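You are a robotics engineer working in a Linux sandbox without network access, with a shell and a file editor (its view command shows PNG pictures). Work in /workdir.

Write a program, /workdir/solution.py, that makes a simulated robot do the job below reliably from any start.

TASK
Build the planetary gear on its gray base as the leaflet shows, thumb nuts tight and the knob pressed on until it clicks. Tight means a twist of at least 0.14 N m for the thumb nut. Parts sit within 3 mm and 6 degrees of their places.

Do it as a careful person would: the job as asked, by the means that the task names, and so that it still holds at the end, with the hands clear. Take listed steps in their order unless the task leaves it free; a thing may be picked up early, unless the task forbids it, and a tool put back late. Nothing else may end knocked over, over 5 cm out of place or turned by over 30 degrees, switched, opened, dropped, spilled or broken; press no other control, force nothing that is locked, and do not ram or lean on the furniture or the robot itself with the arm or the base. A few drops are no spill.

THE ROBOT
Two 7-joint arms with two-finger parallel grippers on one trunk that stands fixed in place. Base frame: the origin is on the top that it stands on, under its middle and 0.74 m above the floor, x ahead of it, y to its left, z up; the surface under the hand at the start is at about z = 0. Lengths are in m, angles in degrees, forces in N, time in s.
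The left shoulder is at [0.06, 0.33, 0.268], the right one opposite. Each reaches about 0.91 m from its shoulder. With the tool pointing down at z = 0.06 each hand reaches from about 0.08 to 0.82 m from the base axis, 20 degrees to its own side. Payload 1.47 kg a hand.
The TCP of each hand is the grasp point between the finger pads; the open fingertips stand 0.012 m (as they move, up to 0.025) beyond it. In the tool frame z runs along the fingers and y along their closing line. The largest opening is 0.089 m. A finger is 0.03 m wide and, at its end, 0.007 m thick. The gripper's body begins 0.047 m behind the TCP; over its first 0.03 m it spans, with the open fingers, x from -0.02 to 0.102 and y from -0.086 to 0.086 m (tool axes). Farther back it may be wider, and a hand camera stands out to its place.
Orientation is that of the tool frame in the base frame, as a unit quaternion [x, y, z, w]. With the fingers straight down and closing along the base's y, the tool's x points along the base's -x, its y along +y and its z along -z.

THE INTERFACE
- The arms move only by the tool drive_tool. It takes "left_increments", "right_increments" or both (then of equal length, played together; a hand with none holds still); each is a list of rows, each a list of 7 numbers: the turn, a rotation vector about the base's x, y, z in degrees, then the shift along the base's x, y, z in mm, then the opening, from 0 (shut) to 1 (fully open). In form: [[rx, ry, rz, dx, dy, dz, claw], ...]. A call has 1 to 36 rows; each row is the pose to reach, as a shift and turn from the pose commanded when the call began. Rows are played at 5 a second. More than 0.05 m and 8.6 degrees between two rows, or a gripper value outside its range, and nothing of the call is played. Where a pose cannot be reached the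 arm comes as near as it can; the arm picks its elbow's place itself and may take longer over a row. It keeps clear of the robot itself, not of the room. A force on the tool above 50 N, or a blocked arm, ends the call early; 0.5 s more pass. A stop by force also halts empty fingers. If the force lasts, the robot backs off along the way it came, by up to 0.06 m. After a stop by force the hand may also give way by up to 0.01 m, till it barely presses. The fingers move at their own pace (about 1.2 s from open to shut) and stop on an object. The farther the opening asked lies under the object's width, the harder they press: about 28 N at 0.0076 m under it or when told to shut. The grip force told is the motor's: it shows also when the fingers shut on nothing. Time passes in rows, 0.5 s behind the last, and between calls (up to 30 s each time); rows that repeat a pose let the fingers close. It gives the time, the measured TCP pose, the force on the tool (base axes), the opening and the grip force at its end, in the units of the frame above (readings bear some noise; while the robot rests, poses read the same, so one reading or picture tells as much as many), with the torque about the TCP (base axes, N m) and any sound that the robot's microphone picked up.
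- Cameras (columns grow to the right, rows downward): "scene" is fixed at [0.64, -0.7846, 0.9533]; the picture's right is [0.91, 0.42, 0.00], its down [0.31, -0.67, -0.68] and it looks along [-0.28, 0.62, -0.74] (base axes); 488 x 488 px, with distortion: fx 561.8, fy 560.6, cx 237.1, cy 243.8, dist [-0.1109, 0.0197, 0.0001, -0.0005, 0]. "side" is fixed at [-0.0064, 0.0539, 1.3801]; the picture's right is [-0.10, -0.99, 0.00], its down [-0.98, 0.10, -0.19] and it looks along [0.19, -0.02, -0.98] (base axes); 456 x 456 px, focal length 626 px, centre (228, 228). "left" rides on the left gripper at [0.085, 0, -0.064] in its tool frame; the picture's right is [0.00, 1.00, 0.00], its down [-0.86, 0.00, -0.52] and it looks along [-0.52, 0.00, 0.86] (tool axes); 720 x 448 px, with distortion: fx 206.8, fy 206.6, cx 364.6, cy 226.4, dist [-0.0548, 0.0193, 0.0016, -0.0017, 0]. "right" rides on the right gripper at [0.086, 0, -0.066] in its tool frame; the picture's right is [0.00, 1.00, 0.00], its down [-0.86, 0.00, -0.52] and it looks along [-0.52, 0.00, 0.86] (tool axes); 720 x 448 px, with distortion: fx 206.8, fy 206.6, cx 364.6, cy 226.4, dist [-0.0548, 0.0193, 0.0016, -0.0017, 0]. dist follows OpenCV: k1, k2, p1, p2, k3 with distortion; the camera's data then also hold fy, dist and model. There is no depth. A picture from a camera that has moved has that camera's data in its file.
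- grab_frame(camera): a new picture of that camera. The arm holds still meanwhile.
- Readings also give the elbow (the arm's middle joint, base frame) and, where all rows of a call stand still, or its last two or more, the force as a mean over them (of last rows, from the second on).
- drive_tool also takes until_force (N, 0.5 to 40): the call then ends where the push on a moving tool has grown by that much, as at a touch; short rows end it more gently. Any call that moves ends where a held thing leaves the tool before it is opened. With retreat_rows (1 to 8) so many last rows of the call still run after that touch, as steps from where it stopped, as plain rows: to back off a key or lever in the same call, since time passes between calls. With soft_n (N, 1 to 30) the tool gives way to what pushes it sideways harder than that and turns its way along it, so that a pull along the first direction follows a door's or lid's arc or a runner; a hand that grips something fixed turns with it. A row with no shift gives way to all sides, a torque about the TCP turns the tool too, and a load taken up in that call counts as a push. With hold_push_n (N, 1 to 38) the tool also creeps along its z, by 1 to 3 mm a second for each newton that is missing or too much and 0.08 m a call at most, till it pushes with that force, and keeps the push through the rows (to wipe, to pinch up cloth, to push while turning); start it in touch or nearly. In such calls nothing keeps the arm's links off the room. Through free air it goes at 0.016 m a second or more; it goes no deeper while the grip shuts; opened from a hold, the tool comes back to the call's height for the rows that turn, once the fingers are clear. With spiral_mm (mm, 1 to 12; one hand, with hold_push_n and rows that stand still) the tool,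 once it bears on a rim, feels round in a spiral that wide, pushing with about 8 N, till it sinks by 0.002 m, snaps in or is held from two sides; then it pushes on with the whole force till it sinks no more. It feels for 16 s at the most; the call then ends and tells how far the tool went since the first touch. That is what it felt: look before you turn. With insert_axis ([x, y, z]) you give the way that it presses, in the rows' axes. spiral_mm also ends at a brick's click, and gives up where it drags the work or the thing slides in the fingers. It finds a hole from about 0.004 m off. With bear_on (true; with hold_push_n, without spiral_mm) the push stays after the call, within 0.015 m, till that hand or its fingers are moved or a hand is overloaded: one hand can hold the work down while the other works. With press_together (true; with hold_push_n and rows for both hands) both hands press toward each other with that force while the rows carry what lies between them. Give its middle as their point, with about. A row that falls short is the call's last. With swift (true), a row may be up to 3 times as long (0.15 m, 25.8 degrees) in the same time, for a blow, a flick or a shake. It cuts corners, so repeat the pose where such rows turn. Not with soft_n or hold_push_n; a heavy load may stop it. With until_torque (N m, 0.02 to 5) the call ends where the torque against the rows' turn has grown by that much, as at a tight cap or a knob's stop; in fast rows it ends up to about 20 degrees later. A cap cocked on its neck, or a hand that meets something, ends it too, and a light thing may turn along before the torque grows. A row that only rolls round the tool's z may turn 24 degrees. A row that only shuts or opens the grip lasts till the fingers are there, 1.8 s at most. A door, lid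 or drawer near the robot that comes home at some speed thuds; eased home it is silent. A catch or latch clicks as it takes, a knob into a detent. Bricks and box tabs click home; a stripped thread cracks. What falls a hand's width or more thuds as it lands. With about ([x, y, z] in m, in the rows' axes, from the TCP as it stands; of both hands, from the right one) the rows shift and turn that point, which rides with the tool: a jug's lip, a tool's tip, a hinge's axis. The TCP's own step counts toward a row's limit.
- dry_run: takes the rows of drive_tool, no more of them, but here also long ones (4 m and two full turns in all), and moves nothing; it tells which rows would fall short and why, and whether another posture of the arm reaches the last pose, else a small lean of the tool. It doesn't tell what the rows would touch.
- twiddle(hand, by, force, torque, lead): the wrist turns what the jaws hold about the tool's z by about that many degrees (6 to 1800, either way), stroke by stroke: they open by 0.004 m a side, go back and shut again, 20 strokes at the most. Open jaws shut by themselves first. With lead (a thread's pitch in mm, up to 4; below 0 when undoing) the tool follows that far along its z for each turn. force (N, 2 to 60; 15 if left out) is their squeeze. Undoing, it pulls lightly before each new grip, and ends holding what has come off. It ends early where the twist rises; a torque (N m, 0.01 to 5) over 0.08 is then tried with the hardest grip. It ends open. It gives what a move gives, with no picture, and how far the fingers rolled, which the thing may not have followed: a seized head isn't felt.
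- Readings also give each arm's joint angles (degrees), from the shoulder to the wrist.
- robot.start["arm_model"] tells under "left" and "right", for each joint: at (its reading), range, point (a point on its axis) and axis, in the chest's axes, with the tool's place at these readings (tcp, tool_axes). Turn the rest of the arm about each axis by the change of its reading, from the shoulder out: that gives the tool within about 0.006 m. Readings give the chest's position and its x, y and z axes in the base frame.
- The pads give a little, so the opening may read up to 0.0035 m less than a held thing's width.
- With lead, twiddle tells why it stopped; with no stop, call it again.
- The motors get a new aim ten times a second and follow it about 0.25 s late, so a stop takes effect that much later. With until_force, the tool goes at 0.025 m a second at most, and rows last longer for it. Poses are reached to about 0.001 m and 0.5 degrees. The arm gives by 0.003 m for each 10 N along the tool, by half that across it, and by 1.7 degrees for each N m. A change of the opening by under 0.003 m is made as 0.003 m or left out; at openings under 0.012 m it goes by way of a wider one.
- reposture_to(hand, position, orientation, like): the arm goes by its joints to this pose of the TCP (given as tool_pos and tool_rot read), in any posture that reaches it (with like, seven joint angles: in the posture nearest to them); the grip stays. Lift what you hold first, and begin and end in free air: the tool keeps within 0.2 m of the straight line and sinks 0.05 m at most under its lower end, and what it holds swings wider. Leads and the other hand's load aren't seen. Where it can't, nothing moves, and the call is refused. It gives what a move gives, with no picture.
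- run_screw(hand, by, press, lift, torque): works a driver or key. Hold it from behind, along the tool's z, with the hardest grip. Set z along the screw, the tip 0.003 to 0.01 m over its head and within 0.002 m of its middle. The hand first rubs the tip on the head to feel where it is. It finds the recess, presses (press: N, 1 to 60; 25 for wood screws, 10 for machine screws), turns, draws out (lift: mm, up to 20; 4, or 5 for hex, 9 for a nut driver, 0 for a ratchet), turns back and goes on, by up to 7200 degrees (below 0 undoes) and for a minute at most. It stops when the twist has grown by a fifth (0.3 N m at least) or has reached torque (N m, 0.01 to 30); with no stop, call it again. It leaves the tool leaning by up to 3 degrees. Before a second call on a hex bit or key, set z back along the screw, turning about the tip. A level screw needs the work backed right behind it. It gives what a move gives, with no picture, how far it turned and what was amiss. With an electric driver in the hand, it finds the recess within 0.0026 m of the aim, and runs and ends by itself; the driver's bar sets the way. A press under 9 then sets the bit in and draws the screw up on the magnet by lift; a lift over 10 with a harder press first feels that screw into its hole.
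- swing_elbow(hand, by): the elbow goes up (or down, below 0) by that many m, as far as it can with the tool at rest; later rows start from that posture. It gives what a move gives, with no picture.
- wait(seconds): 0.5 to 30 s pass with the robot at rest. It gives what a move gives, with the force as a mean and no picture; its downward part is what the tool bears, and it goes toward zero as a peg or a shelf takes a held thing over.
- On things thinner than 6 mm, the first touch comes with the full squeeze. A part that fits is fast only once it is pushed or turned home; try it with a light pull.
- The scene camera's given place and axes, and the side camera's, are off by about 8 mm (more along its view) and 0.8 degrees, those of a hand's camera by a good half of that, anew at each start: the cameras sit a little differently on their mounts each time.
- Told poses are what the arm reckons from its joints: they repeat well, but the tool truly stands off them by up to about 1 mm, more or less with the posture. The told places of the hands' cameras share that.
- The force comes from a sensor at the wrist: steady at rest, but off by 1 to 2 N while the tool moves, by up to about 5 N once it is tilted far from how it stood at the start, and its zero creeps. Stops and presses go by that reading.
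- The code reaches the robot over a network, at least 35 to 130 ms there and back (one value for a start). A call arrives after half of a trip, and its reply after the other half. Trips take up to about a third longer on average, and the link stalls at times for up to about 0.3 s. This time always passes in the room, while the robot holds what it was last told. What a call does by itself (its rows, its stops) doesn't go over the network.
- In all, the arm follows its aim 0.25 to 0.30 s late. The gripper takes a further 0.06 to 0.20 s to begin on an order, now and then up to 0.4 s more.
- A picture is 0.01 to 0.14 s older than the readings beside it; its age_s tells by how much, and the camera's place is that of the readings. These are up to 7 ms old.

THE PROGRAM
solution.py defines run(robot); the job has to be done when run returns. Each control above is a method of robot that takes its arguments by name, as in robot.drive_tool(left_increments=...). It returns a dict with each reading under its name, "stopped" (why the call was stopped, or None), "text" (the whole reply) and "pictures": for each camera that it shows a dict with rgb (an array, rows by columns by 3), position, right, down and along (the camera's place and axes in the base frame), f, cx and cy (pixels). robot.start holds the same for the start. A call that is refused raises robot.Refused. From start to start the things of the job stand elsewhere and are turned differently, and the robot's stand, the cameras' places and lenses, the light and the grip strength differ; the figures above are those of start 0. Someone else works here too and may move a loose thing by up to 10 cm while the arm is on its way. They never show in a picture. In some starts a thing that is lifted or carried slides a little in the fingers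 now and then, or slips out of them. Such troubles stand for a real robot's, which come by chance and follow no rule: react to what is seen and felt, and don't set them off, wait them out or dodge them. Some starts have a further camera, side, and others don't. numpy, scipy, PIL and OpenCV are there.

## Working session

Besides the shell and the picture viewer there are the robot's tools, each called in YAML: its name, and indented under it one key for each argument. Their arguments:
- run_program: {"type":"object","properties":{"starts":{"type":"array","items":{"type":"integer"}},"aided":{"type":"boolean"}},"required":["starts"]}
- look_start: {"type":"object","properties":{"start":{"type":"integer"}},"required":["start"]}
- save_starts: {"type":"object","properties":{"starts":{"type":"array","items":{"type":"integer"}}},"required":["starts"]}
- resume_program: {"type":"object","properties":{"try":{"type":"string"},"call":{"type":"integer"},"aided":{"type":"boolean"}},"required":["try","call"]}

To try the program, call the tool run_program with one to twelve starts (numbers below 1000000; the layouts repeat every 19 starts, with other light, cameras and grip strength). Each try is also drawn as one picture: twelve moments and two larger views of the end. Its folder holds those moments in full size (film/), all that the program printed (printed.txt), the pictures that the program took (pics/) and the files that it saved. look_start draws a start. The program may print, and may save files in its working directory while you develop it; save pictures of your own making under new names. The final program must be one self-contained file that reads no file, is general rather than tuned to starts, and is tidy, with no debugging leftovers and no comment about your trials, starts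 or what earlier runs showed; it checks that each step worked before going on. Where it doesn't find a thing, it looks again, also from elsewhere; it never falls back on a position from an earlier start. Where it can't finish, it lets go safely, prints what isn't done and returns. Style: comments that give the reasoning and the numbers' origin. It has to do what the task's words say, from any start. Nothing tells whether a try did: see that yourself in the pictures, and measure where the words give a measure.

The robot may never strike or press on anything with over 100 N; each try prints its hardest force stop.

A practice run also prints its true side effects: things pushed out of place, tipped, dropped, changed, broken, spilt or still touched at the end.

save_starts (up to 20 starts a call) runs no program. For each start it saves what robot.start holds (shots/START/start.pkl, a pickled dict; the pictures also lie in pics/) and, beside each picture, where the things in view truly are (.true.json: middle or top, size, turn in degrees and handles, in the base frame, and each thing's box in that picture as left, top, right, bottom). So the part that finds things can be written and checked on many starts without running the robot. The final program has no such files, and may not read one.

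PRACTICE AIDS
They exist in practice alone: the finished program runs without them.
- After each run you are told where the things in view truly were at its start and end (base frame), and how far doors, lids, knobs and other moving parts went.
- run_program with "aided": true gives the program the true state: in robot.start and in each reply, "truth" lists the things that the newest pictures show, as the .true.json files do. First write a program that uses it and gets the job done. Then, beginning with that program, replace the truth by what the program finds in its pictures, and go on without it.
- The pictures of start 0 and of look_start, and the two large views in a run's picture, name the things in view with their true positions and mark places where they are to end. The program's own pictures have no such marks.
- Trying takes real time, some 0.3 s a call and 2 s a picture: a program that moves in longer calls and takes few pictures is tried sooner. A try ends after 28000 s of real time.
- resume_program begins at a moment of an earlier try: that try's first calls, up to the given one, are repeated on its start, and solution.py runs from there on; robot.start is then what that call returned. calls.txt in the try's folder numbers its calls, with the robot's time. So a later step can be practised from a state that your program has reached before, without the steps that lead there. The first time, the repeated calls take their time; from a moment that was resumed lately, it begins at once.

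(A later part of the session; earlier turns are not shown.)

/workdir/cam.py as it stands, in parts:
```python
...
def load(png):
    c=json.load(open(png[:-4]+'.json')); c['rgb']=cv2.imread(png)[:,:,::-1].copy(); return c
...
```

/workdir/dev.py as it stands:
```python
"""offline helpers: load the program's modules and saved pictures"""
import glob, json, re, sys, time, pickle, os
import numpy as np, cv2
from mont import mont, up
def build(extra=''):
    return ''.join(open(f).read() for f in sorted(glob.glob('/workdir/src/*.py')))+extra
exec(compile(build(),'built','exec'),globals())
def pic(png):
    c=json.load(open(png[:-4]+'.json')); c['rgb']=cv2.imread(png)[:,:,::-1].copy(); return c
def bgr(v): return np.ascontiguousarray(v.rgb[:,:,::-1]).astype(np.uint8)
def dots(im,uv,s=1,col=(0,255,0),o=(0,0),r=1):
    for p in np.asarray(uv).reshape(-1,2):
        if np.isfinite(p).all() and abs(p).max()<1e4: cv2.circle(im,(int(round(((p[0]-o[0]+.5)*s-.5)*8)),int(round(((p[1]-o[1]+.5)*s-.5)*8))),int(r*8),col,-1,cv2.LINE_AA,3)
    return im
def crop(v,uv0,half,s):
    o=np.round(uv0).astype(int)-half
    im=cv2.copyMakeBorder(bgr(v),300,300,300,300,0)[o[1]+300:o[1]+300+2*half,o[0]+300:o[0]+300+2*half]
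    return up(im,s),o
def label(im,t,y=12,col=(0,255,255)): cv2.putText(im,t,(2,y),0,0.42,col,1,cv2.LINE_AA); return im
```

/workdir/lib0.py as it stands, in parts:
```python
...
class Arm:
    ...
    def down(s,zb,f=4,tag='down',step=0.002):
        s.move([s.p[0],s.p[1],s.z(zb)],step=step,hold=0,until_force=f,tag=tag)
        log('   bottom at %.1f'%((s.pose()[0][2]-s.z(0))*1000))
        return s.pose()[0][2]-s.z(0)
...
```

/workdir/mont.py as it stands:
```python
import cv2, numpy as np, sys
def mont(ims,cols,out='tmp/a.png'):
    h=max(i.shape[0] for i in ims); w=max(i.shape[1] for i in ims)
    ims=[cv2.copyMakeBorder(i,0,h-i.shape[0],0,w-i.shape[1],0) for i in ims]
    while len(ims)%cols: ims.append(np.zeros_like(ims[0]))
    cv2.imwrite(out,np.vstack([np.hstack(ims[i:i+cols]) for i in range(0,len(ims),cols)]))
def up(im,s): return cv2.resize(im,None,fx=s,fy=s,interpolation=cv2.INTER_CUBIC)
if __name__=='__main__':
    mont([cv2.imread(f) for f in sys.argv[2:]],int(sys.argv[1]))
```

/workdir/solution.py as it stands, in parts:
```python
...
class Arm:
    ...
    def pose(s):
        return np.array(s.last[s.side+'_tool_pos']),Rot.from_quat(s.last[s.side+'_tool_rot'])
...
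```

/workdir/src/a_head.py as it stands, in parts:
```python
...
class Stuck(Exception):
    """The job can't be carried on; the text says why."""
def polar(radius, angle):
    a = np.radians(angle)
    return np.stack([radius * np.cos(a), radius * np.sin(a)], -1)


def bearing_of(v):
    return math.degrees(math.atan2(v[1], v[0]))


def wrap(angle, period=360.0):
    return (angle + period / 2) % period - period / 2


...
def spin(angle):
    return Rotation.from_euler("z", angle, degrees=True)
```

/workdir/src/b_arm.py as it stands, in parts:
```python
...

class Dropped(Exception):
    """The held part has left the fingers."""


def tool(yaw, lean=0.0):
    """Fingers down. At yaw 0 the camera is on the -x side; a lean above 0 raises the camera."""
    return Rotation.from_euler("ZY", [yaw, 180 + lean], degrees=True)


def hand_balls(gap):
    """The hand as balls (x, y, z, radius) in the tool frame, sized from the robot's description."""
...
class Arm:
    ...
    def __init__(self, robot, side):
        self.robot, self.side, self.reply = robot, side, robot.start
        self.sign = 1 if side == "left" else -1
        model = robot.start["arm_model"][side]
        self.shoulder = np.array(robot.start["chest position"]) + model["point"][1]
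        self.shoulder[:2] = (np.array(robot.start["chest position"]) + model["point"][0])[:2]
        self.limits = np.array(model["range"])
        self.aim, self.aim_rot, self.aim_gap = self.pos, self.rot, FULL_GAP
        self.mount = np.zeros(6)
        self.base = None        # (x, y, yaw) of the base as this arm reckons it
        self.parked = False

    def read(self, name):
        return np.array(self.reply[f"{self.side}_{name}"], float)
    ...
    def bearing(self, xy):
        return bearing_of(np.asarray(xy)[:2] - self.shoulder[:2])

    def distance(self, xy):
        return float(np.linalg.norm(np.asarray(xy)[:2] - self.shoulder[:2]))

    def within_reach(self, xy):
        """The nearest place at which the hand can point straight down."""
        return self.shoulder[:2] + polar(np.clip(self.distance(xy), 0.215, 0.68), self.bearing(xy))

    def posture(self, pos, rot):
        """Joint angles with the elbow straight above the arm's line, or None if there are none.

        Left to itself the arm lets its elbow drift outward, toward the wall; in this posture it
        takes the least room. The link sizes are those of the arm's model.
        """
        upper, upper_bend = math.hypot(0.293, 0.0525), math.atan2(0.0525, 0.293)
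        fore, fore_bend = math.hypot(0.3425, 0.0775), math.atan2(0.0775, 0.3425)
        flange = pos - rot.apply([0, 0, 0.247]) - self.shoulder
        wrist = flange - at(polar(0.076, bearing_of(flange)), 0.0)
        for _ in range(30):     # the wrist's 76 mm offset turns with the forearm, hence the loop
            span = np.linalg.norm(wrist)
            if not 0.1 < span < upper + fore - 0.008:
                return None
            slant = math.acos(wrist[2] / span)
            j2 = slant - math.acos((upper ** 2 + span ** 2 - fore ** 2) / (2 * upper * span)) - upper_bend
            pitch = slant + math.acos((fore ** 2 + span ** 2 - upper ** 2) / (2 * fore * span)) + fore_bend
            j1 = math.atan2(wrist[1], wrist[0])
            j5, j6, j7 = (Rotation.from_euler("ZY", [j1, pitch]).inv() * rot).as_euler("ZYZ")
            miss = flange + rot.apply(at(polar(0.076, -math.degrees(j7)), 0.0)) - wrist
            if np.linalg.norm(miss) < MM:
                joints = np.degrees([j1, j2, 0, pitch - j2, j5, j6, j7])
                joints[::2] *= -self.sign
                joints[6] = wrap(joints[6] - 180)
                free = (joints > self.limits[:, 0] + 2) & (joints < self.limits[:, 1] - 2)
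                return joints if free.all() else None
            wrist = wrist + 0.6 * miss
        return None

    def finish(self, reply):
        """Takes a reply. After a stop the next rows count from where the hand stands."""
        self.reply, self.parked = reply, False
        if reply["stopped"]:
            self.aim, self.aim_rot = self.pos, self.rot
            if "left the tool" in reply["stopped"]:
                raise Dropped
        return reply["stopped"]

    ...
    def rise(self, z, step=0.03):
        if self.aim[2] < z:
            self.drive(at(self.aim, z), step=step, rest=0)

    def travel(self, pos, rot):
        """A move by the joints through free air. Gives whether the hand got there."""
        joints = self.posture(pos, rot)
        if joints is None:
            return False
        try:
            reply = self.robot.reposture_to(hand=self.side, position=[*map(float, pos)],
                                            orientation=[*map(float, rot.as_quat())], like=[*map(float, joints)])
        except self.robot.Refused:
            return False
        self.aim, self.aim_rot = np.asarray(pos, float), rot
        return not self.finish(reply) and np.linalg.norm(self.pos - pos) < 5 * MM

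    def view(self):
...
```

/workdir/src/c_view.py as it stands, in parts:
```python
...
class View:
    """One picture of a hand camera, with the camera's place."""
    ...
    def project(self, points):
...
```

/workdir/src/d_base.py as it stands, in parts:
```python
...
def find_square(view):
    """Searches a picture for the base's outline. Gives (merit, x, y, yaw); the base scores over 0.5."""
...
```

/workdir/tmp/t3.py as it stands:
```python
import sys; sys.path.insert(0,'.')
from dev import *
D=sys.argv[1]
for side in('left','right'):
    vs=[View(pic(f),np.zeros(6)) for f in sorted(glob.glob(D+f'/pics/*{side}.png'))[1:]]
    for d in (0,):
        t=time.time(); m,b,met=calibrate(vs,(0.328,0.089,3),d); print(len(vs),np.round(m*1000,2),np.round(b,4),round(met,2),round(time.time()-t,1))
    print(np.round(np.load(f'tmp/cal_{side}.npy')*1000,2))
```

```bash
cd /workdir; python3 tmp/t3.py runs/007_start0
```

```text
8 [ -0.27   0.87 -15.1    2.06  -0.86   6.82] [ 0.3168  0.0796 -0.0347] 0.87 0.4
[-3.3000e-01  8.7000e-01 -1.5180e+01  2.2700e+00 -1.3100e+00  7.0500e+00
  3.1676e+02  7.9590e+01 -1.5000e-01  7.5360e+01  3.3770e+01  1.1630e+01
  4.5300e+00]
8 [ -0.76  -1.73 -10.93  -0.41  -0.85   3.71] [0.3156 0.0802 0.0083] 0.82 0.4
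[-9.6000e-01 -1.5800e+00 -1.0950e+01 -1.1800e+00 -1.7400e+00  2.7300e+00
  3.1569e+02  8.0200e+01  3.0000e-01  7.5080e+01  3.3760e+01  1.1610e+01
  4.2700e+00]
```

```bash
cd /workdir; cat > src/g_cell.py <<'E'

# ---------------------------------------------------------------------------------------------
# Getting about the table
# ---------------------------------------------------------------------------------------------

class Cell:
    """Both arms, the room round them and what is known to stand on the table."""

    def __init__(self, robot):
        self.robot = robot
        self.arms = self.left, self.right = Arm(robot, "left"), Arm(robot, "right")
        self.base = None        # (x, y) of the base's middle
        self.things = []

    def clearance(self, pos, rot, gap, but=None, loose=True):
        """How near the hand comes to anything when it is lowered to this pose."""
        balls = hand_balls(gap)
        p, r = pos + rot.apply(balls[:, :3]), balls[:, 3]
        # The leaflets stand 0.26 m beyond the base's middle and lean back by 30 degrees; the
        # wall runs 0.5 m to its left.
        room = [(self.base[0] + 0.26 - p[:, 0]) * 0.866 + p[:, 2] * 0.5, self.base[1] + 0.5 - p[:, 1]]
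        # Upright things as (x, y, radius, top): the arms' columns and the mast with its clamp.
        posts = [(*arm.shoulder[:2], 0.06, 0.4) for arm in self.arms] + [(0, 0, 0.04, 2.0), (0.02, 0, 0.055, 0.11)]
        if loose:
            posts += [post for thing in self.things if thing is not but for post in thing.posts()]
        for x, y, radius, top in posts:
            room.append(np.maximum(np.hypot(p[:, 0] - x, p[:, 1] - y) - radius, p[:, 2] - top))
        return float((np.array(room) - r).min())

    def way_is_free(self, arm, pos, rot):
        """Whether the hand, on its arc round the shoulder, turns clear of leaflets and wall."""
        def state(p, r):
            b = arm.bearing(p)
            return np.array([arm.distance(p), b, p[2], (bearing_of(r.apply([0, 1, 0])) - 90 - b) % 360])

        way = np.linspace(state(arm.aim, arm.aim_rot), state(pos, rot), 16)
        room = [self.clearance(at(arm.shoulder[:2] + polar(d, b), z), tool(b + turn), arm.aim_gap, loose=False)
                for d, b, z, turn in way]
        return min(room) >= min(0.015, room[0], room[-1]) - 2 * MM

    def go(self, arm, pos, rot):
        """Takes a hand to a pose above all loose things. Gives whether it got there."""
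        other = self.right if arm is self.left else self.left
        if not other.parked:
            self.park(other)
        return self.swing(arm, pos, rot)

    def swing(self, arm, pos, rot):
        def drawn_in(p, r):
            xy = arm.within_reach(np.minimum(p[:2], self.base + [0.1, 0.25]))
            return at(xy, p[2]), spin(arm.bearing(xy) - arm.bearing(p)) * r

        arm.rise(min(TRAVEL_Z, pos[2]))
        stops = [(pos, rot)]
        if self.base is not None and not self.way_is_free(arm, pos, rot):
            stops = [drawn_in(arm.aim, arm.aim_rot), drawn_in(pos, rot)] + stops
        return [arm.travel(*stop) for stop in stops][-1]

    def park(self, arm):
        """Puts a hand high and to its own side, out of the other's way."""
        if self.base is None:
            y = 0.36 if arm is self.left else -0.42
        else:
            y = max(0.36, self.base[1] + 0.34) if arm is self.left else min(-0.42, self.base[1] - 0.7)
        xy = arm.within_reach([0.27, y])
        arm.parked = self.swing(arm, at(xy, 0.38), tool(arm.bearing(xy) - 25 * arm.sign))

    def hover(self, arm, xy, z, yaw):
        """Goes as near to an upright pose as the arm allows, and takes a picture there."""
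        xy = arm.within_reach(xy)
        for change in (0, 12, -12, 30, -30):     # the wrist has a blind sector of 14 degrees
            if self.go(arm, at(xy, z), tool(yaw + change)):
                return arm.view()
        return None

    def find_base(self):
        """Finds the base: in the first pictures, else from above the table."""
        best = max(find_square(View(self.robot.start["pictures"][arm.side], arm.mount)) for arm in self.arms)
        for arm, x, y in ((self.left, 0.36, 0.15), (self.left, 0.36, 0.34), (self.right, 0.36, -0.1),
                          (self.left, 0.48, 0.15), (self.right, 0.36, -0.35)):
            if best[0] > 0.85:
                break
            view = self.hover(arm, (x, y), 0.3, 0)
            best = max(best, find_square(view)) if view else best
        if best[0] < 0.7:
            raise Stuck("the base was not found")
        self.base = np.array(best[1:3])
        return best[1:]

    def calibrate(self, arm, guess):
        """Calibrates one hand's camera on the base. Gives whether it worked."""
        views = []
        for quarter in range(4):
            yaw = arm.bearing(self.base) + 45 + 90 * quarter
            # Two heights tell a tilted camera from a shifted one. At the lower one the open
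            # fingers are still 19 mm above the tallest loose part, the sun.
            for out, z in ((0.04, 0.15), (CAMERA_OUT, 0.095))[::1 if quarter % 2 == 0 else -1]:
                views.append(self.hover(arm, self.base + polar(out, yaw), z, yaw))
        views = [view for view in views if view]
        for depth in (0, -15 * MM, 15 * MM) if len(views) >= 4 else ():
            mount, base, met = calibrate(views, guess, depth)
            if met > 0.5:
                arm.mount, arm.base = mount, base
                return True
        return False

E
cat > devtail.py <<'E'

# ======== development only ========
_LOG = open('log.txt', 'w')
def log(*a): print(*a, file=_LOG, flush=True)
def _f(v, s=1000, n=1): return '[' + ' '.join('%.*f' % (n, x * s) for x in v) + ']'
class Proxy:
    def __init__(s, r): s.r = r; s.start = r.start; s.Refused = r.Refused; s.n = 0; s.last = r.start; s.pics = 0
    def __getattr__(s, name):
        def call(**kw):
            try: r = getattr(s.r, name)(**kw)
            except s.Refused as e:
                log('   REFUSED', name, str(e)[:90], kw.get('hand'), _f(kw.get('position', []))); raise
            if name == 'dry_run':
                log('   dry', r['text'][:200].replace('\n', ' ')); return r
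            s.n += 1
            if name == 'grab_frame':
                s.pics += 1; s.truth = r.get('truth'); log('%4d pic#%d %s' % (s.n, s.pics, kw['camera'])); return r
            s.last = r
            d = kw.get('hand') or ('left' if 'left_increments' in kw else 'right' if 'right_increments' in kw else 'left')
            ex = [(k, v) for k, v in r.items() if not (k.startswith(('left', 'right', 'chest', 'hardest', 'stops so', 'stopped')) or k in ('t', 'text', 'pictures', 'truth'))]
            o = {k: v for k, v in kw.items() if k not in ('hand', 'left_increments', 'right_increments', 'position', 'orientation', 'like')}
            R = Rotation.from_quat(r[d + '_tool_rot'])
            log('%4d %s %s %.0f' % (s.n, name[:4], d[0], r['t']), _f(r[d + '_tool_pos']), 'y%.1f' % wrap(bearing_of(R.apply([0, 1, 0])) - 90), 'F' + _f(r[d + '_ft_force'], 1), 'T' + _f(r[d + '_ft_torque'], 1, 2), 'g%.1f' % (r[d + '_finger_gap'] * 1000), o or '', ('STOP ' + r['stopped'].split('): ')[-1][:50]) if r['stopped'] else '', ex or '')
            return r
        return call
E
cat > mk.sh <<'E'
# usage: mk.sh extra.py  -> solution.py = program + dev tail + extra
cd /workdir; cat src/*.py devtail.py "$@" > solution.py; python3 -m py_compile solution.py
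E
cat > tmp/collect.py <<'E'
import json
def run(robot):
    robot = Proxy(robot); c = Cell(robot); rec = {'cal': {}, 'survey': [], 'close': []}
    guess = c.find_base(); log('base', guess)
    for arm in (c.right, c.left):
        n0 = robot.pics
        ok = c.calibrate(arm, guess); log('cal', ok, _f(arm.mount), arm.base)
        rec['cal'][arm.side] = [list(arm.mount), list(arm.base) if ok else None, n0, robot.pics]
        if ok: guess = arm.base; c.base = arm.base[:2]
    T = {}
    for dy, x in ((0.18, 0.22), (0.18, 0.44), (-0.08, 0.44), (-0.08, 0.22), (-0.32, 0.22), (-0.32, 0.44)):
        xy = np.array([x, c.base[1] + dy]); arm = c.left if c.left.distance(xy) < 0.62 else c.right
        if c.hover(arm, xy, 0.2, 0):
            rec['survey'].append(robot.pics)
            for t in robot.truth: T[t['name'], tuple(t['centre'])] = t
    done = set()
    for rounds in range(2):
      for (name, p), t in sorted(T.items(), key=lambda k: k[0][1][1]):
        if name in done or name not in ('ball bearing','planet pin','flanged bushing','planet gear','tall spacer','sun gear','ring gear','carrier plate','thumb nut','hand knob'): continue
        done.add(name); p = np.array(p[:2])
        arm = c.left if c.left.distance(p) < 0.6 else c.right
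        yaw = 0 if p[0] < 0.45 else 180
        if c.hover(arm, p + polar(0.075, yaw), 0.115, yaw):
            rec['close'].append((robot.pics, name, list(p)))
            for t in robot.truth: T[t['name'], tuple(t['centre'])] = t
    rec['truth'] = list(T.values())
    json.dump(rec, open('rec.json', 'w'))
E
bash mk.sh tmp/collect.py
```

```text
(no output)
```

run_program:
  starts: [2,4,6,9]
  aided: true

```text
start 2: the program ran to its end; ended at 109 s after 70 calls; force stops 0; side effects: none; picture: runs/022_start2/film.png
truly, at the start (base frame, m): ball bearing middle [0.45, 0.216, 0.006], turned -40.0 degrees; planet pin middle [0.387, 0.129, 0.029], turned -90.0 degrees; flanged bushing middle [0.471, 0.404, 0.01], turned 0.0 degrees; planet gear middle [0.362, -0.067, 0.01], turned 18.0 degrees; tall spacer middle [0.536, -0.066, 0.013], turned 81.0 degrees; planet pin middle [0.387, 0.089, 0.029], turned -90.0 degrees; flanged bushing middle [0.195, 0.035, 0.01], turned -80.0 degrees; planet gear middle [0.485, 0.003, 0.01], turned -11.0 degrees; tall spacer middle [0.452, 0.458, 0.013], turned 2.0 degrees; planet pin middle [0.387, 0.049, 0.029], turned -90.0 degrees; flanged bushing middle [0.317, 0.122, 0.01], turned -2.0 degrees; planet gear middle [0.131, 0.262, 0.01], turned -162.0 degrees; tall spacer middle [0.231, 0.069, 0.013], turned 155.0 degrees; sun gear middle [0.246, 0.151, 0.032], turned 35.0 degrees; ring gear middle [0.169, 0.506, 0.009], turned -135.0 degrees; carrier plate middle [0.343, 0.541, 0.009], turned -105.0 degrees
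truly, at the end (base frame, m): ball bearing middle [0.45, 0.216, 0.006], turned -40.0 degrees; planet pin middle [0.387, 0.129, 0.029], turned -90.0 degrees; flanged bushing middle [0.471, 0.404, 0.01], turned 0.0 degrees; planet gear middle [0.362, -0.067, 0.01], turned 18.0 degrees; tall spacer middle [0.536, -0.066, 0.013], turned 81.0 degrees; planet pin middle [0.387, 0.089, 0.029], turned -90.0 degrees; flanged bushing middle [0.195, 0.035, 0.01], turned -80.0 degrees; planet gear middle [0.485, 0.003, 0.01], turned -11.0 degrees; tall spacer middle [0.452, 0.458, 0.013], turned 2.0 degrees; planet pin middle [0.387, 0.049, 0.029], turned -90.0 degrees; flanged bushing middle [0.317, 0.122, 0.01], turned -2.0 degrees; planet gear middle [0.131, 0.262, 0.01], turned -162.0 degrees; tall spacer middle [0.231, 0.069, 0.013], turned 155.0 degrees; sun gear middle [0.246, 0.151, 0.032], turned 35.0 degrees; ring gear middle [0.169, 0.506, 0.009], turned -135.0 degrees; carrier plate middle [0.343, 0.541, 0.009], turned -105.0 degrees

start 4: the program ran to its end; ended at 125 s after 69 calls; force stops 0; side effects: none; picture: runs/022_start4/film.png
truly, at the start (base frame, m): ball bearing middle [0.462, -0.005, 0.006], turned 108.0 degrees; planet pin middle [0.405, -0.007, 0.029], turned -110.0 degrees; flanged bushing middle [0.188, 0.063, 0.01], turned 124.0 degrees; planet gear middle [0.152, 0.172, 0.01], turned -22.0 degrees; tall spacer middle [0.322, -0.265, 0.013], turned -12.0 degrees; planet pin middle [0.391, -0.045, 0.029], turned -110.0 degrees; flanged bushing middle [0.374, -0.287, 0.01], turned -87.0 degrees; planet gear middle [0.35, -0.205, 0.01], turned 109.0 degrees; tall spacer middle [0.542, -0.205, 0.013], turned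 -91.0 degrees; planet pin middle [0.378, -0.082, 0.029], turned -110.0 degrees; flanged bushing middle [0.537, 0.189, 0.01], turned 156.0 degrees; planet gear middle [0.255, -0.076, 0.01], turned 56.0 degrees; tall spacer middle [0.237, 0.011, 0.013], turned 156.0 degrees; sun gear middle [0.109, 0.096, 0.032], turned -148.0 degrees; ring gear middle [0.338, 0.363, 0.009], turned 163.0 degrees; carrier plate middle [0.493, 0.381, 0.009], turned -106.0 degrees
truly, at the end (base frame, m): ball bearing middle [0.462, -0.005, 0.006], turned 108.0 degrees; planet pin middle [0.405, -0.007, 0.029], turned -110.0 degrees; flanged bushing middle [0.188, 0.063, 0.01], turned 124.0 degrees; planet gear middle [0.152, 0.172, 0.01], turned -22.0 degrees; tall spacer middle [0.322, -0.265, 0.013], turned -12.0 degrees; planet pin middle [0.391, -0.045, 0.029], turned -110.0 degrees; flanged bushing middle [0.374, -0.287, 0.01], turned -87.0 degrees; planet gear middle [0.35, -0.205, 0.01], turned 109.0 degrees; tall spacer middle [0.542, -0.205, 0.013], turned -91.0 degrees; planet pin middle [0.378, -0.082, 0.029], turned -110.0 degrees; flanged bushing middle [0.537, 0.189, 0.01], turned 156.0 degrees; planet gear middle [0.255, -0.076, 0.01], turned 56.0 degrees; tall spacer middle [0.237, 0.011, 0.013], turned 156.0 degrees; sun gear middle [0.109, 0.096, 0.032], turned -148.0 degrees; ring gear middle [0.338, 0.363, 0.009], turned 163.0 degrees; carrier plate middle [0.493, 0.381, 0.009], turned -106.0 degrees

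start 6: the program ran to its end; ended at 155 s after 75 calls; force stops 0; side effects: none; picture: runs/022_start6/film.png
truly, at the start (base frame, m): ball bearing middle [0.166, -0.012, 0.006], turned -12.0 degrees; planet pin middle [0.388, -0.101, 0.029], turned -89.0 degrees; flanged bushing middle [0.184, -0.194, 0.01], turned -141.0 degrees; planet gear middle [0.354, -0.367, 0.01], turned -10.0 degrees; tall spacer middle [0.459, -0.06, 0.013], turned 114.0 degrees; planet pin middle [0.389, -0.14, 0.029], turned -89.0 degrees; flanged bushing middle [0.516, -0.099, 0.01], turned -174.0 degrees; planet gear middle [0.163, -0.084, 0.01], turned -8.0 degrees; tall spacer middle [0.325, -0.116, 0.013], turned 112.0 degrees; planet pin middle [0.39, -0.18, 0.029], turned -89.0 degrees; flanged bushing middle [0.211, 0.119, 0.01], turned -154.0 degrees; planet gear middle [0.417, -0.368, 0.01], turned 6.0 degrees; tall spacer middle [0.473, -0.162, 0.013], turned -134.0 degrees; sun gear middle [0.161, -0.285, 0.032], turned -23.0 degrees; ring gear middle [0.236, 0.268, 0.009], turned 102.0 degrees; carrier plate middle [0.408, 0.311, 0.009], turned -141.0 degrees
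truly, at the end (base frame, m): ball bearing middle [0.166, -0.012, 0.006], turned -12.0 degrees; planet pin middle [0.388, -0.101, 0.029], turned -89.0 degrees; flanged bushing middle [0.184, -0.194, 0.01], turned -141.0 degrees; planet gear middle [0.354, -0.367, 0.01], turned -10.0 degrees; tall spacer middle [0.459, -0.06, 0.013], turned 114.0 degrees; planet pin middle [0.389, -0.14, 0.029], turned -89.0 degrees; flanged bushing middle [0.516, -0.099, 0.01], turned -174.0 degrees; planet gear middle [0.163, -0.084, 0.01], turned -8.0 degrees; tall spacer middle [0.325, -0.116, 0.013], turned 112.0 degrees; planet pin middle [0.39, -0.18, 0.029], turned -89.0 degrees; flanged bushing middle [0.211, 0.119, 0.01], turned -154.0 degrees; planet gear middle [0.417, -0.368, 0.01], turned 6.0 degrees; tall spacer middle [0.473, -0.162, 0.013], turned -134.0 degrees; sun gear middle [0.161, -0.285, 0.032], turned -23.0 degrees; ring gear middle [0.236, 0.268, 0.009], turned 102.0 degrees; carrier plate middle [0.408, 0.311, 0.009], turned -141.0 degrees

start 9: the program ran to its end; ended at 88 s after 71 calls; force stops 0; side effects: none; picture: runs/022_start9/film.png
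truly, at the start (base frame, m): ball bearing middle [0.3, 0.102, 0.006], turned -54.0 degrees; planet pin middle [0.432, 0.245, 0.029], turned -90.0 degrees; flanged bushing middle [0.499, 0.439, 0.01], turned -105.0 degrees; planet gear middle [0.179, 0.376, 0.01], turned 38.0 degrees; tall spacer middle [0.461, 0.362, 0.013], turned 92.0 degrees; planet pin middle [0.432, 0.205, 0.029], turned -90.0 degrees; flanged bushing middle [0.212, 0.066, 0.01], turned -104.0 degrees; planet gear middle [0.192, 0.227, 0.01], turned -92.0 degrees; tall spacer middle [0.495, 0.476, 0.013], turned -13.0 degrees; planet pin middle [0.433, 0.165, 0.029], turned -90.0 degrees; flanged bushing middle [0.516, 0.11, 0.01], turned -77.0 degrees; planet gear middle [0.209, 0.008, 0.01], turned -18.0 degrees; tall spacer middle [0.364, 0.182, 0.013], turned -90.0 degrees; sun gear middle [0.325, 0.049, 0.032], turned -13.0 degrees; ring gear middle [0.111, 0.53, 0.009], turned -52.0 degrees; carrier plate middle [0.489, 0.628, 0.009], turned -130.0 degrees
truly, at the end (base frame, m): ball bearing middle [0.3, 0.102, 0.006], turned -54.0 degrees; planet pin middle [0.432, 0.245, 0.029], turned -90.0 degrees; flanged bushing middle [0.499, 0.439, 0.01], turned -105.0 degrees; planet gear middle [0.179, 0.376, 0.01], turned 38.0 degrees; tall spacer middle [0.461, 0.362, 0.013], turned 92.0 degrees; planet pin middle [0.432, 0.205, 0.029], turned -90.0 degrees; flanged bushing middle [0.212, 0.066, 0.01], turned -104.0 degrees; planet gear middle [0.192, 0.227, 0.01], turned -92.0 degrees; tall spacer middle [0.495, 0.476, 0.013], turned -13.0 degrees; planet pin middle [0.433, 0.165, 0.029], turned -90.0 degrees; flanged bushing middle [0.516, 0.11, 0.01], turned -77.0 degrees; planet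 gear middle [0.209, 0.008, 0.01], turned -18.0 degrees; tall spacer middle [0.364, 0.182, 0.013], turned -90.0 degrees; sun gear middle [0.325, 0.049, 0.032], turned -13.0 degrees; ring gear middle [0.111, 0.53, 0.009], turned -52.0 degrees; carrier plate middle [0.489, 0.628, 0.009], turned -130.0 degrees
```

```bash
cd /workdir; for D in $(ls -d runs/* | tail -4); do echo $D; grep -E "REFUSED|STOP|cal|base|lean" $D/log.txt | cut -c1-200; tail -1 $D/calls.txt; done
```

```text
runs/022_start2
base (np.float64(0.3112372287916784), np.float64(0.28355023462316337), 3)
cal True [-2.3 -2.2 2.0 8.0 1.3 -0.8] [ 0.31438185  0.28008268 -0.00602774]
cal True [-0.6 0.5 -1.6 6.8 -6.7 -0.9] [0.31561195 0.28101912 0.01084788]
70 108.8 s grab_frame
runs/022_start4
base (np.float64(0.313), np.float64(0.12840000000000001), 0)
cal True [-1.5 -3.7 -6.6 -0.4 0.5 7.7] [0.31534873 0.13123625 0.38706009]
cal True [-0.6 -0.8 3.7 1.5 -7.7 -5.3] [0.31581924 0.13080054 0.25875454]
69 125.1 s grab_frame
runs/022_start6
base (np.float64(0.32057225640839376), np.float64(0.016949724232637936), -3)
cal True [0.4 -0.7 -6.3 -3.9 -13.2 0.9] [0.31478559 0.02970802 0.14543419]
cal True [0.7 2.1 -3.2 -6.5 -3.1 1.2] [0.31350238 0.03028649 0.15250479]
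  39 repo l 64 [254.1 163.7 205.0] y56.5 F[-0.2 0.0 -0.1] T[0.00 -0.03 0.00] g88.8  STOP the arm was blocked (forearm on something outside) [('the left forearm leant on something, up to 55 N', '')]
  40 repo l 66 [248.6 174.5 203.3] y42.8 F[-0.2 0.1 0.0] T[-0.02 -0.04 0.00] g88.8  STOP the arm was blocked (forearm on something outside) [('the left forearm leant on something, up to 51 N', '')]
  41 repo l 68 [245.0 184.1 202.7] y26.6 F[-0.2 -0.1 -0.2] T[0.01 -0.04 0.00] g88.8  STOP the arm was blocked (forearm on something outside) [('the left forearm leant on something, up to 49 N', '')]
  42 repo l 70 [241.3 191.3 202.2] y28.1 F[-0.1 0.1 0.0] T[-0.01 -0.02 0.00] g88.8  STOP the arm was blocked (forearm on something outside) [('the left forearm leant on something, up to 81 N', '')]
75 154.6 s grab_frame
runs/022_start9
base (np.float64(0.3116), np.float64(0.3808), 0)
   REFUSED reposture_to it found no way there; nothing moved right [239.1 325.9 95.0]
   REFUSED reposture_to it found no way there; nothing moved right [239.1 325.9 95.0]
   REFUSED reposture_to it found no way there; nothing moved right [239.1 325.9 95.0]
   REFUSED reposture_to it found no way there; nothing moved right [239.1 325.9 95.0]
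   REFUSED reposture_to it found no way there; nothing moved right [239.1 325.9 95.0]
   REFUSED reposture_to it found no way there; nothing moved right [230.7 328.2 95.0]
   REFUSED reposture_to it found no way there; nothing moved right [230.7 328.2 95.0]
   REFUSED reposture_to it found no way there; nothing moved right [230.7 328.2 95.0]
   REFUSED reposture_to it found no way there; nothing moved right [230.7 328.2 95.0]
   REFUSED reposture_to it found no way there; nothing moved right [230.7 328.2 95.0]
cal True [-3.8 1.1 -4.8 -5.2 6.2 -6.2] [ 0.31489547  0.38033005 -0.09336476]
cal True [3.7 1.2 -2.3 1.4 -0.3 1.7] [0.31337538 0.38041215 0.20136799]
61 87.9 s grab_frame
```

```bash
cd /workdir; cat >> dev.py <<'E'
def run_pics(D):
    """the program's pictures, in the order taken"""
    fs=[f for f in glob.glob(D+'/pics/*.png') if not os.path.basename(f).startswith('000_')]
    return sorted(fs,key=lambda f:int(os.path.basename(f).split('_')[0]))
def rec(D):
    r=json.load(open(D+'/rec.json')); fs=run_pics(D)
    def view(n):
        f=fs[n-1]; side='left' if 'left' in f else 'right'
        v=View(pic(f),np.array(r['cal'][side][0])); v.side=side; v.file=f; return v
    r['view']=view; return r
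E
python3 - <<'E'
from dev import *
r=rec('runs/022_start4')
mont([bgr(r['view'](n))[:330] for n in r['survey']],2)
E
```

```text
(no output)
```

View /workdir/tmp/a.png

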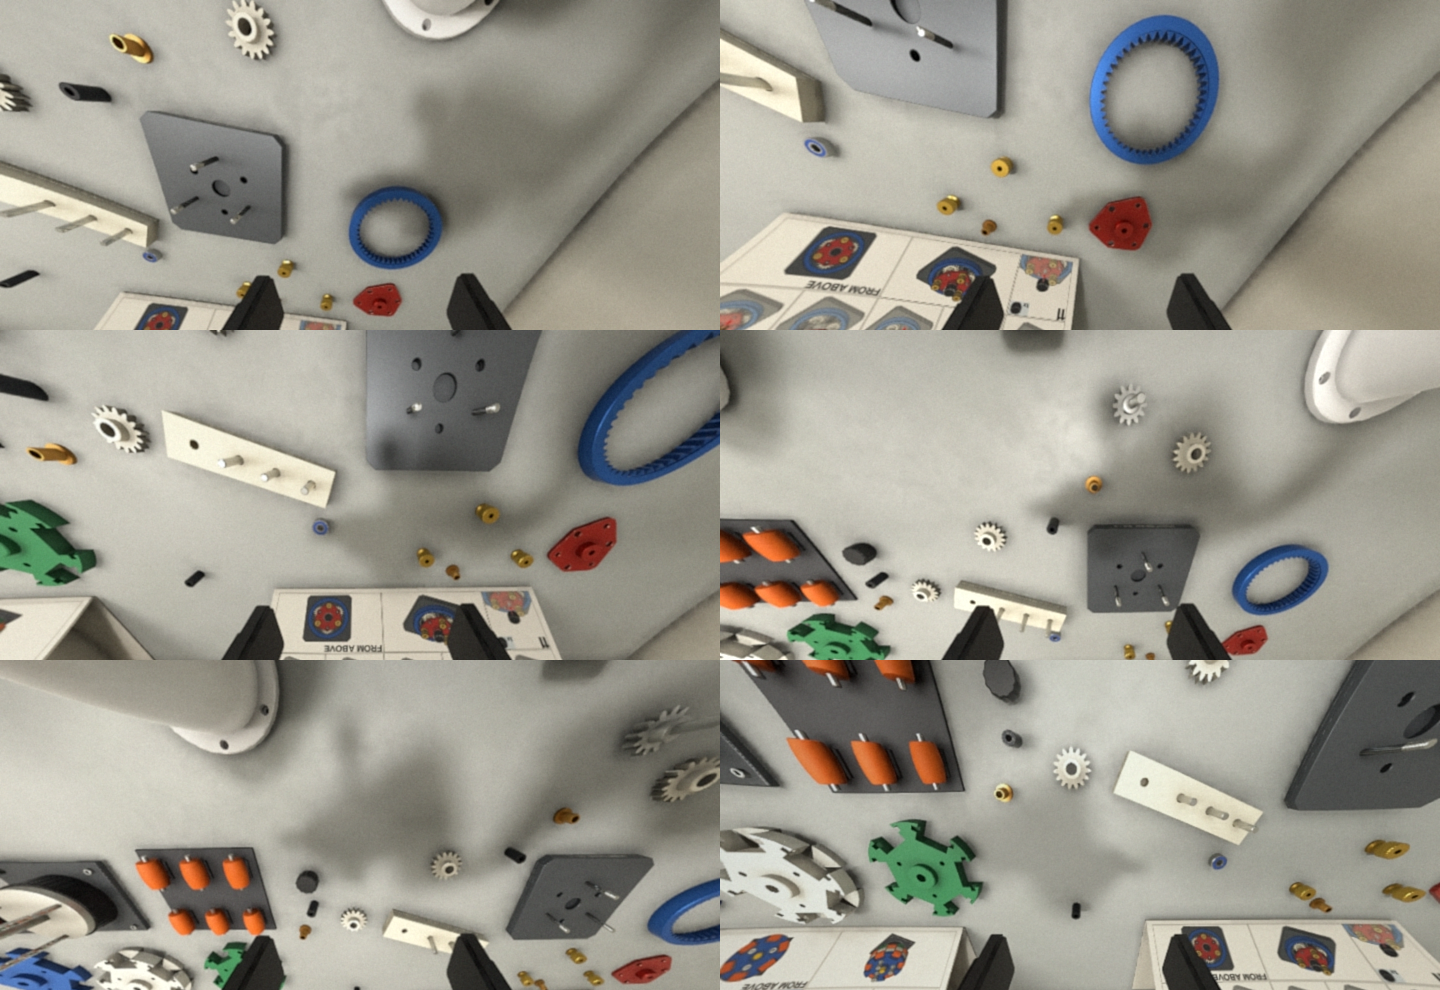

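```bash
cd /workdir; python3 - <<'E'
from dev import *
rows=[]
names=['ball bearing','planet pin','flanged bushing','planet gear','sun gear','tall spacer','thumb nut','hand knob']
for s in (2,4,6,9):
    r=rec(f'runs/022_start{s}')
    d={n:(k,p) for k,n,p in r['close']}
    for n in names:
        if n in d:
            v=r['view'](d[n][0]); im,o=crop(v,v.project(at(d[n][1],0.02)),36,2.6); rows.append(label(im,n))
        else: rows.append(np.zeros((10,10,3),np.uint8))
mont(rows,8)
E
```

```text
(no output)
```

View /workdir/tmp/a.png

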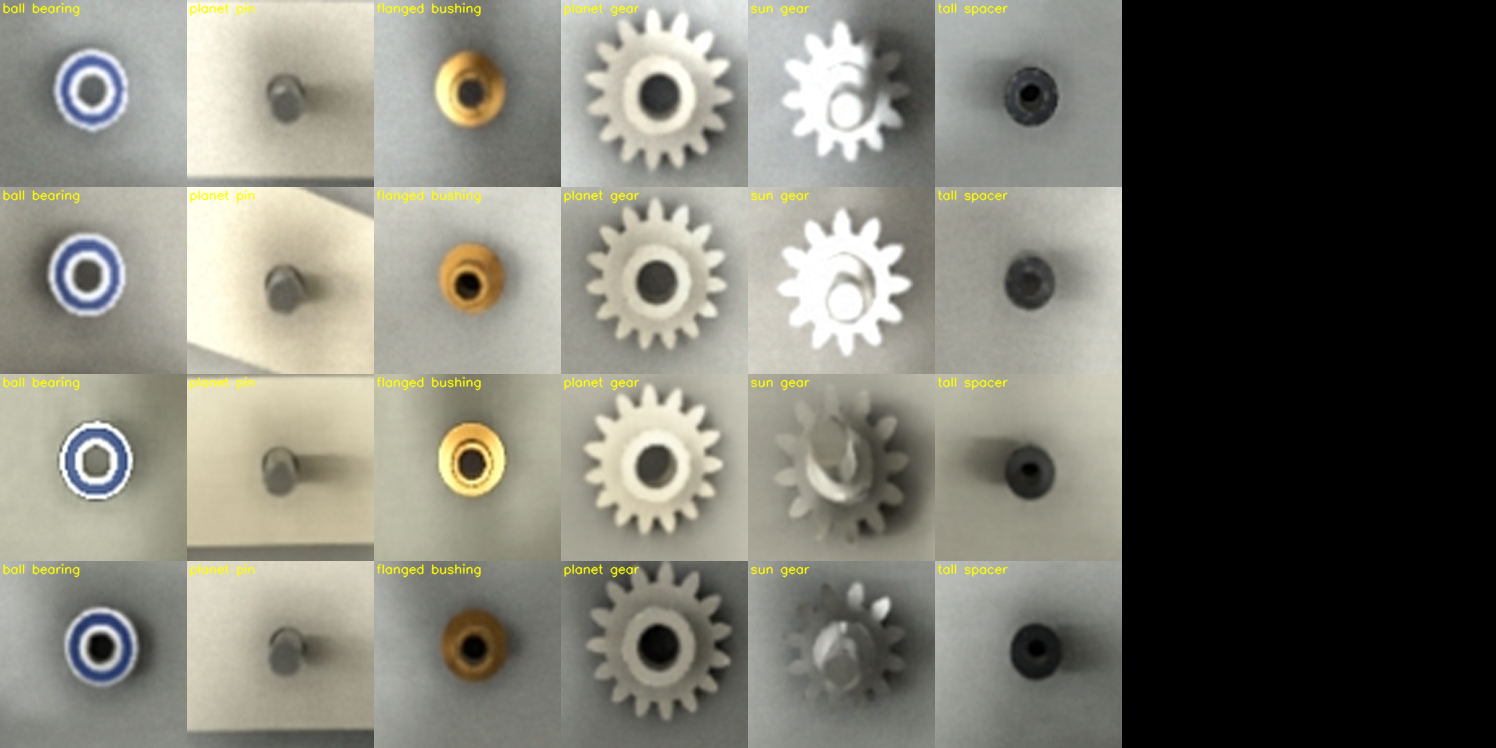

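```bash
cd /workdir; python3 - <<'E'
s=open('src/b_arm.py').read()
s=s.replace('''    def within_reach(self, xy):
        """The nearest place at which the hand can point straight down."""
        return self.shoulder[:2] + polar(np.clip(self.distance(xy), 0.215, 0.68), self.bearing(xy))
''','''    def within_reach(self, pos, least=0.215):
        """The nearest place, on the same line from the shoulder, where the hand can point down."""
        b = self.bearing(pos)
        for distance in np.arange(np.clip(self.distance(pos), least, 0.68), 0.69, 0.01):
            pos = at(self.shoulder[:2] + polar(distance, b), pos[2])
            if self.posture(pos, tool(b + 180)) is not None:
                break
        return pos
''')
s=s.replace('''                return joints if free.all() else None
''','''                # Near the shoulder the elbow leans back, and its housing stands 0.11 m to the side.
                elbow = self.shoulder[1] + upper * math.sin(j2 + upper_bend) * math.sin(j1)
                bulge = 0.11 * math.cos(j1) + 0.055 * abs(math.sin(j1))
                return joints if free.all() and elbow + bulge < self.wall else None
''')
s=s.replace('''        self.parked = False

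    def read''','''        self.wall = math.inf    # y of the wall on the left
        self.parked = False

    def read''')
s=s.replace('''class Dropped(Exception):
    """The held part has left the fingers."""
''','''class Setback(Exception):
    """One attempt has failed; another may work."""


class Dropped(Setback):
    """The held part has left the fingers."""
''')
s=s.replace('''                raise Dropped
''','''                raise Dropped("it slipped out of the fingers")
''')
s=s.replace('''        return not self.finish(reply) and np.linalg.norm(self.pos - pos) < 5 * MM
''','''        if self.finish(reply):
            raise Setback(reply["stopped"])
        return np.linalg.norm(self.pos - pos) < 5 * MM
''')
open('src/b_arm.py','w').write(s)
s=open('src/g_cell.py').read()
s=s.replace('''        """Whether the hand, on its arc round the shoulder, turns clear of leaflets and wall."""''','''        """Whether hand and elbow, on their arc round the shoulder, stay clear of leaflets and wall."""''')
s=s.replace('''        way = np.linspace(state(arm.aim, arm.aim_rot), state(pos, rot), 16)
        room = [self.clearance(at(arm.shoulder[:2] + polar(d, b), z), tool(b + turn), arm.aim_gap, loose=False)
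                for d, b, z, turn in way]
        return min(room) >= min(0.015, room[0], room[-1]) - 2 * MM
''','''        way = [(at(arm.shoulder[:2] + polar(d, b), z), tool(b + turn))
               for d, b, z, turn in np.linspace(state(arm.aim, arm.aim_rot), state(pos, rot), 16)]
        room = [self.clearance(p, r, arm.aim_gap, loose=False) for p, r in way]
        bent = [arm.posture(p, tool(arm.bearing(p) + 180)) is None for p, _ in way]
        return min(room) >= min(0.015, room[0], room[-1]) - 2 * MM and any(bent) <= (bent[0] or bent[-1])
''')
s=s.replace('''            xy = arm.within_reach(np.minimum(p[:2], self.base + [0.1, 0.25]))
            return at(xy, p[2]), spin(arm.bearing(xy) - arm.bearing(p)) * r
''','''            inner = arm.within_reach(np.minimum(p, at(self.base + [0.1, 0.25], 1.0)), 0.33)
            return inner, spin(arm.bearing(inner) - arm.bearing(p)) * r
''')
s=s.replace('''        stops = [(pos, rot)]
''','''        if arm.posture(pos, rot) is None:
            return False
        stops = [(pos, rot)]
''')
s=s.replace('''        xy = arm.within_reach([0.27, y])
        arm.parked = self.swing(arm, at(xy, 0.38), tool(arm.bearing(xy) - 25 * arm.sign))
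''','''        pos = arm.within_reach(np.array([0.27, y, 0.38]))
        arm.parked = self.swing(arm, pos, tool(arm.bearing(pos) - 25 * arm.sign))
''')
s=s.replace('''        xy = arm.within_reach(xy)
        for change in (0, 12, -12, 30, -30):     # the wrist has a blind sector of 14 degrees
            if self.go(arm, at(xy, z), tool(yaw + change)):
''','''        pos = arm.within_reach(at(xy, z))
        for change in (0, 15, -30):     # the wrist has a blind sector of 14 degrees
            if self.go(arm, pos, tool(yaw + change)):
''')
s=s.replace('''        self.base = np.array(best[1:3])
''','''        self.base = np.array(best[1:3])
        self.left.wall = self.base[1] + 0.49
''')
open('src/g_cell.py','w').write(s)
E
bash mk.sh tmp/collect.py
```

```text
(no output)
```

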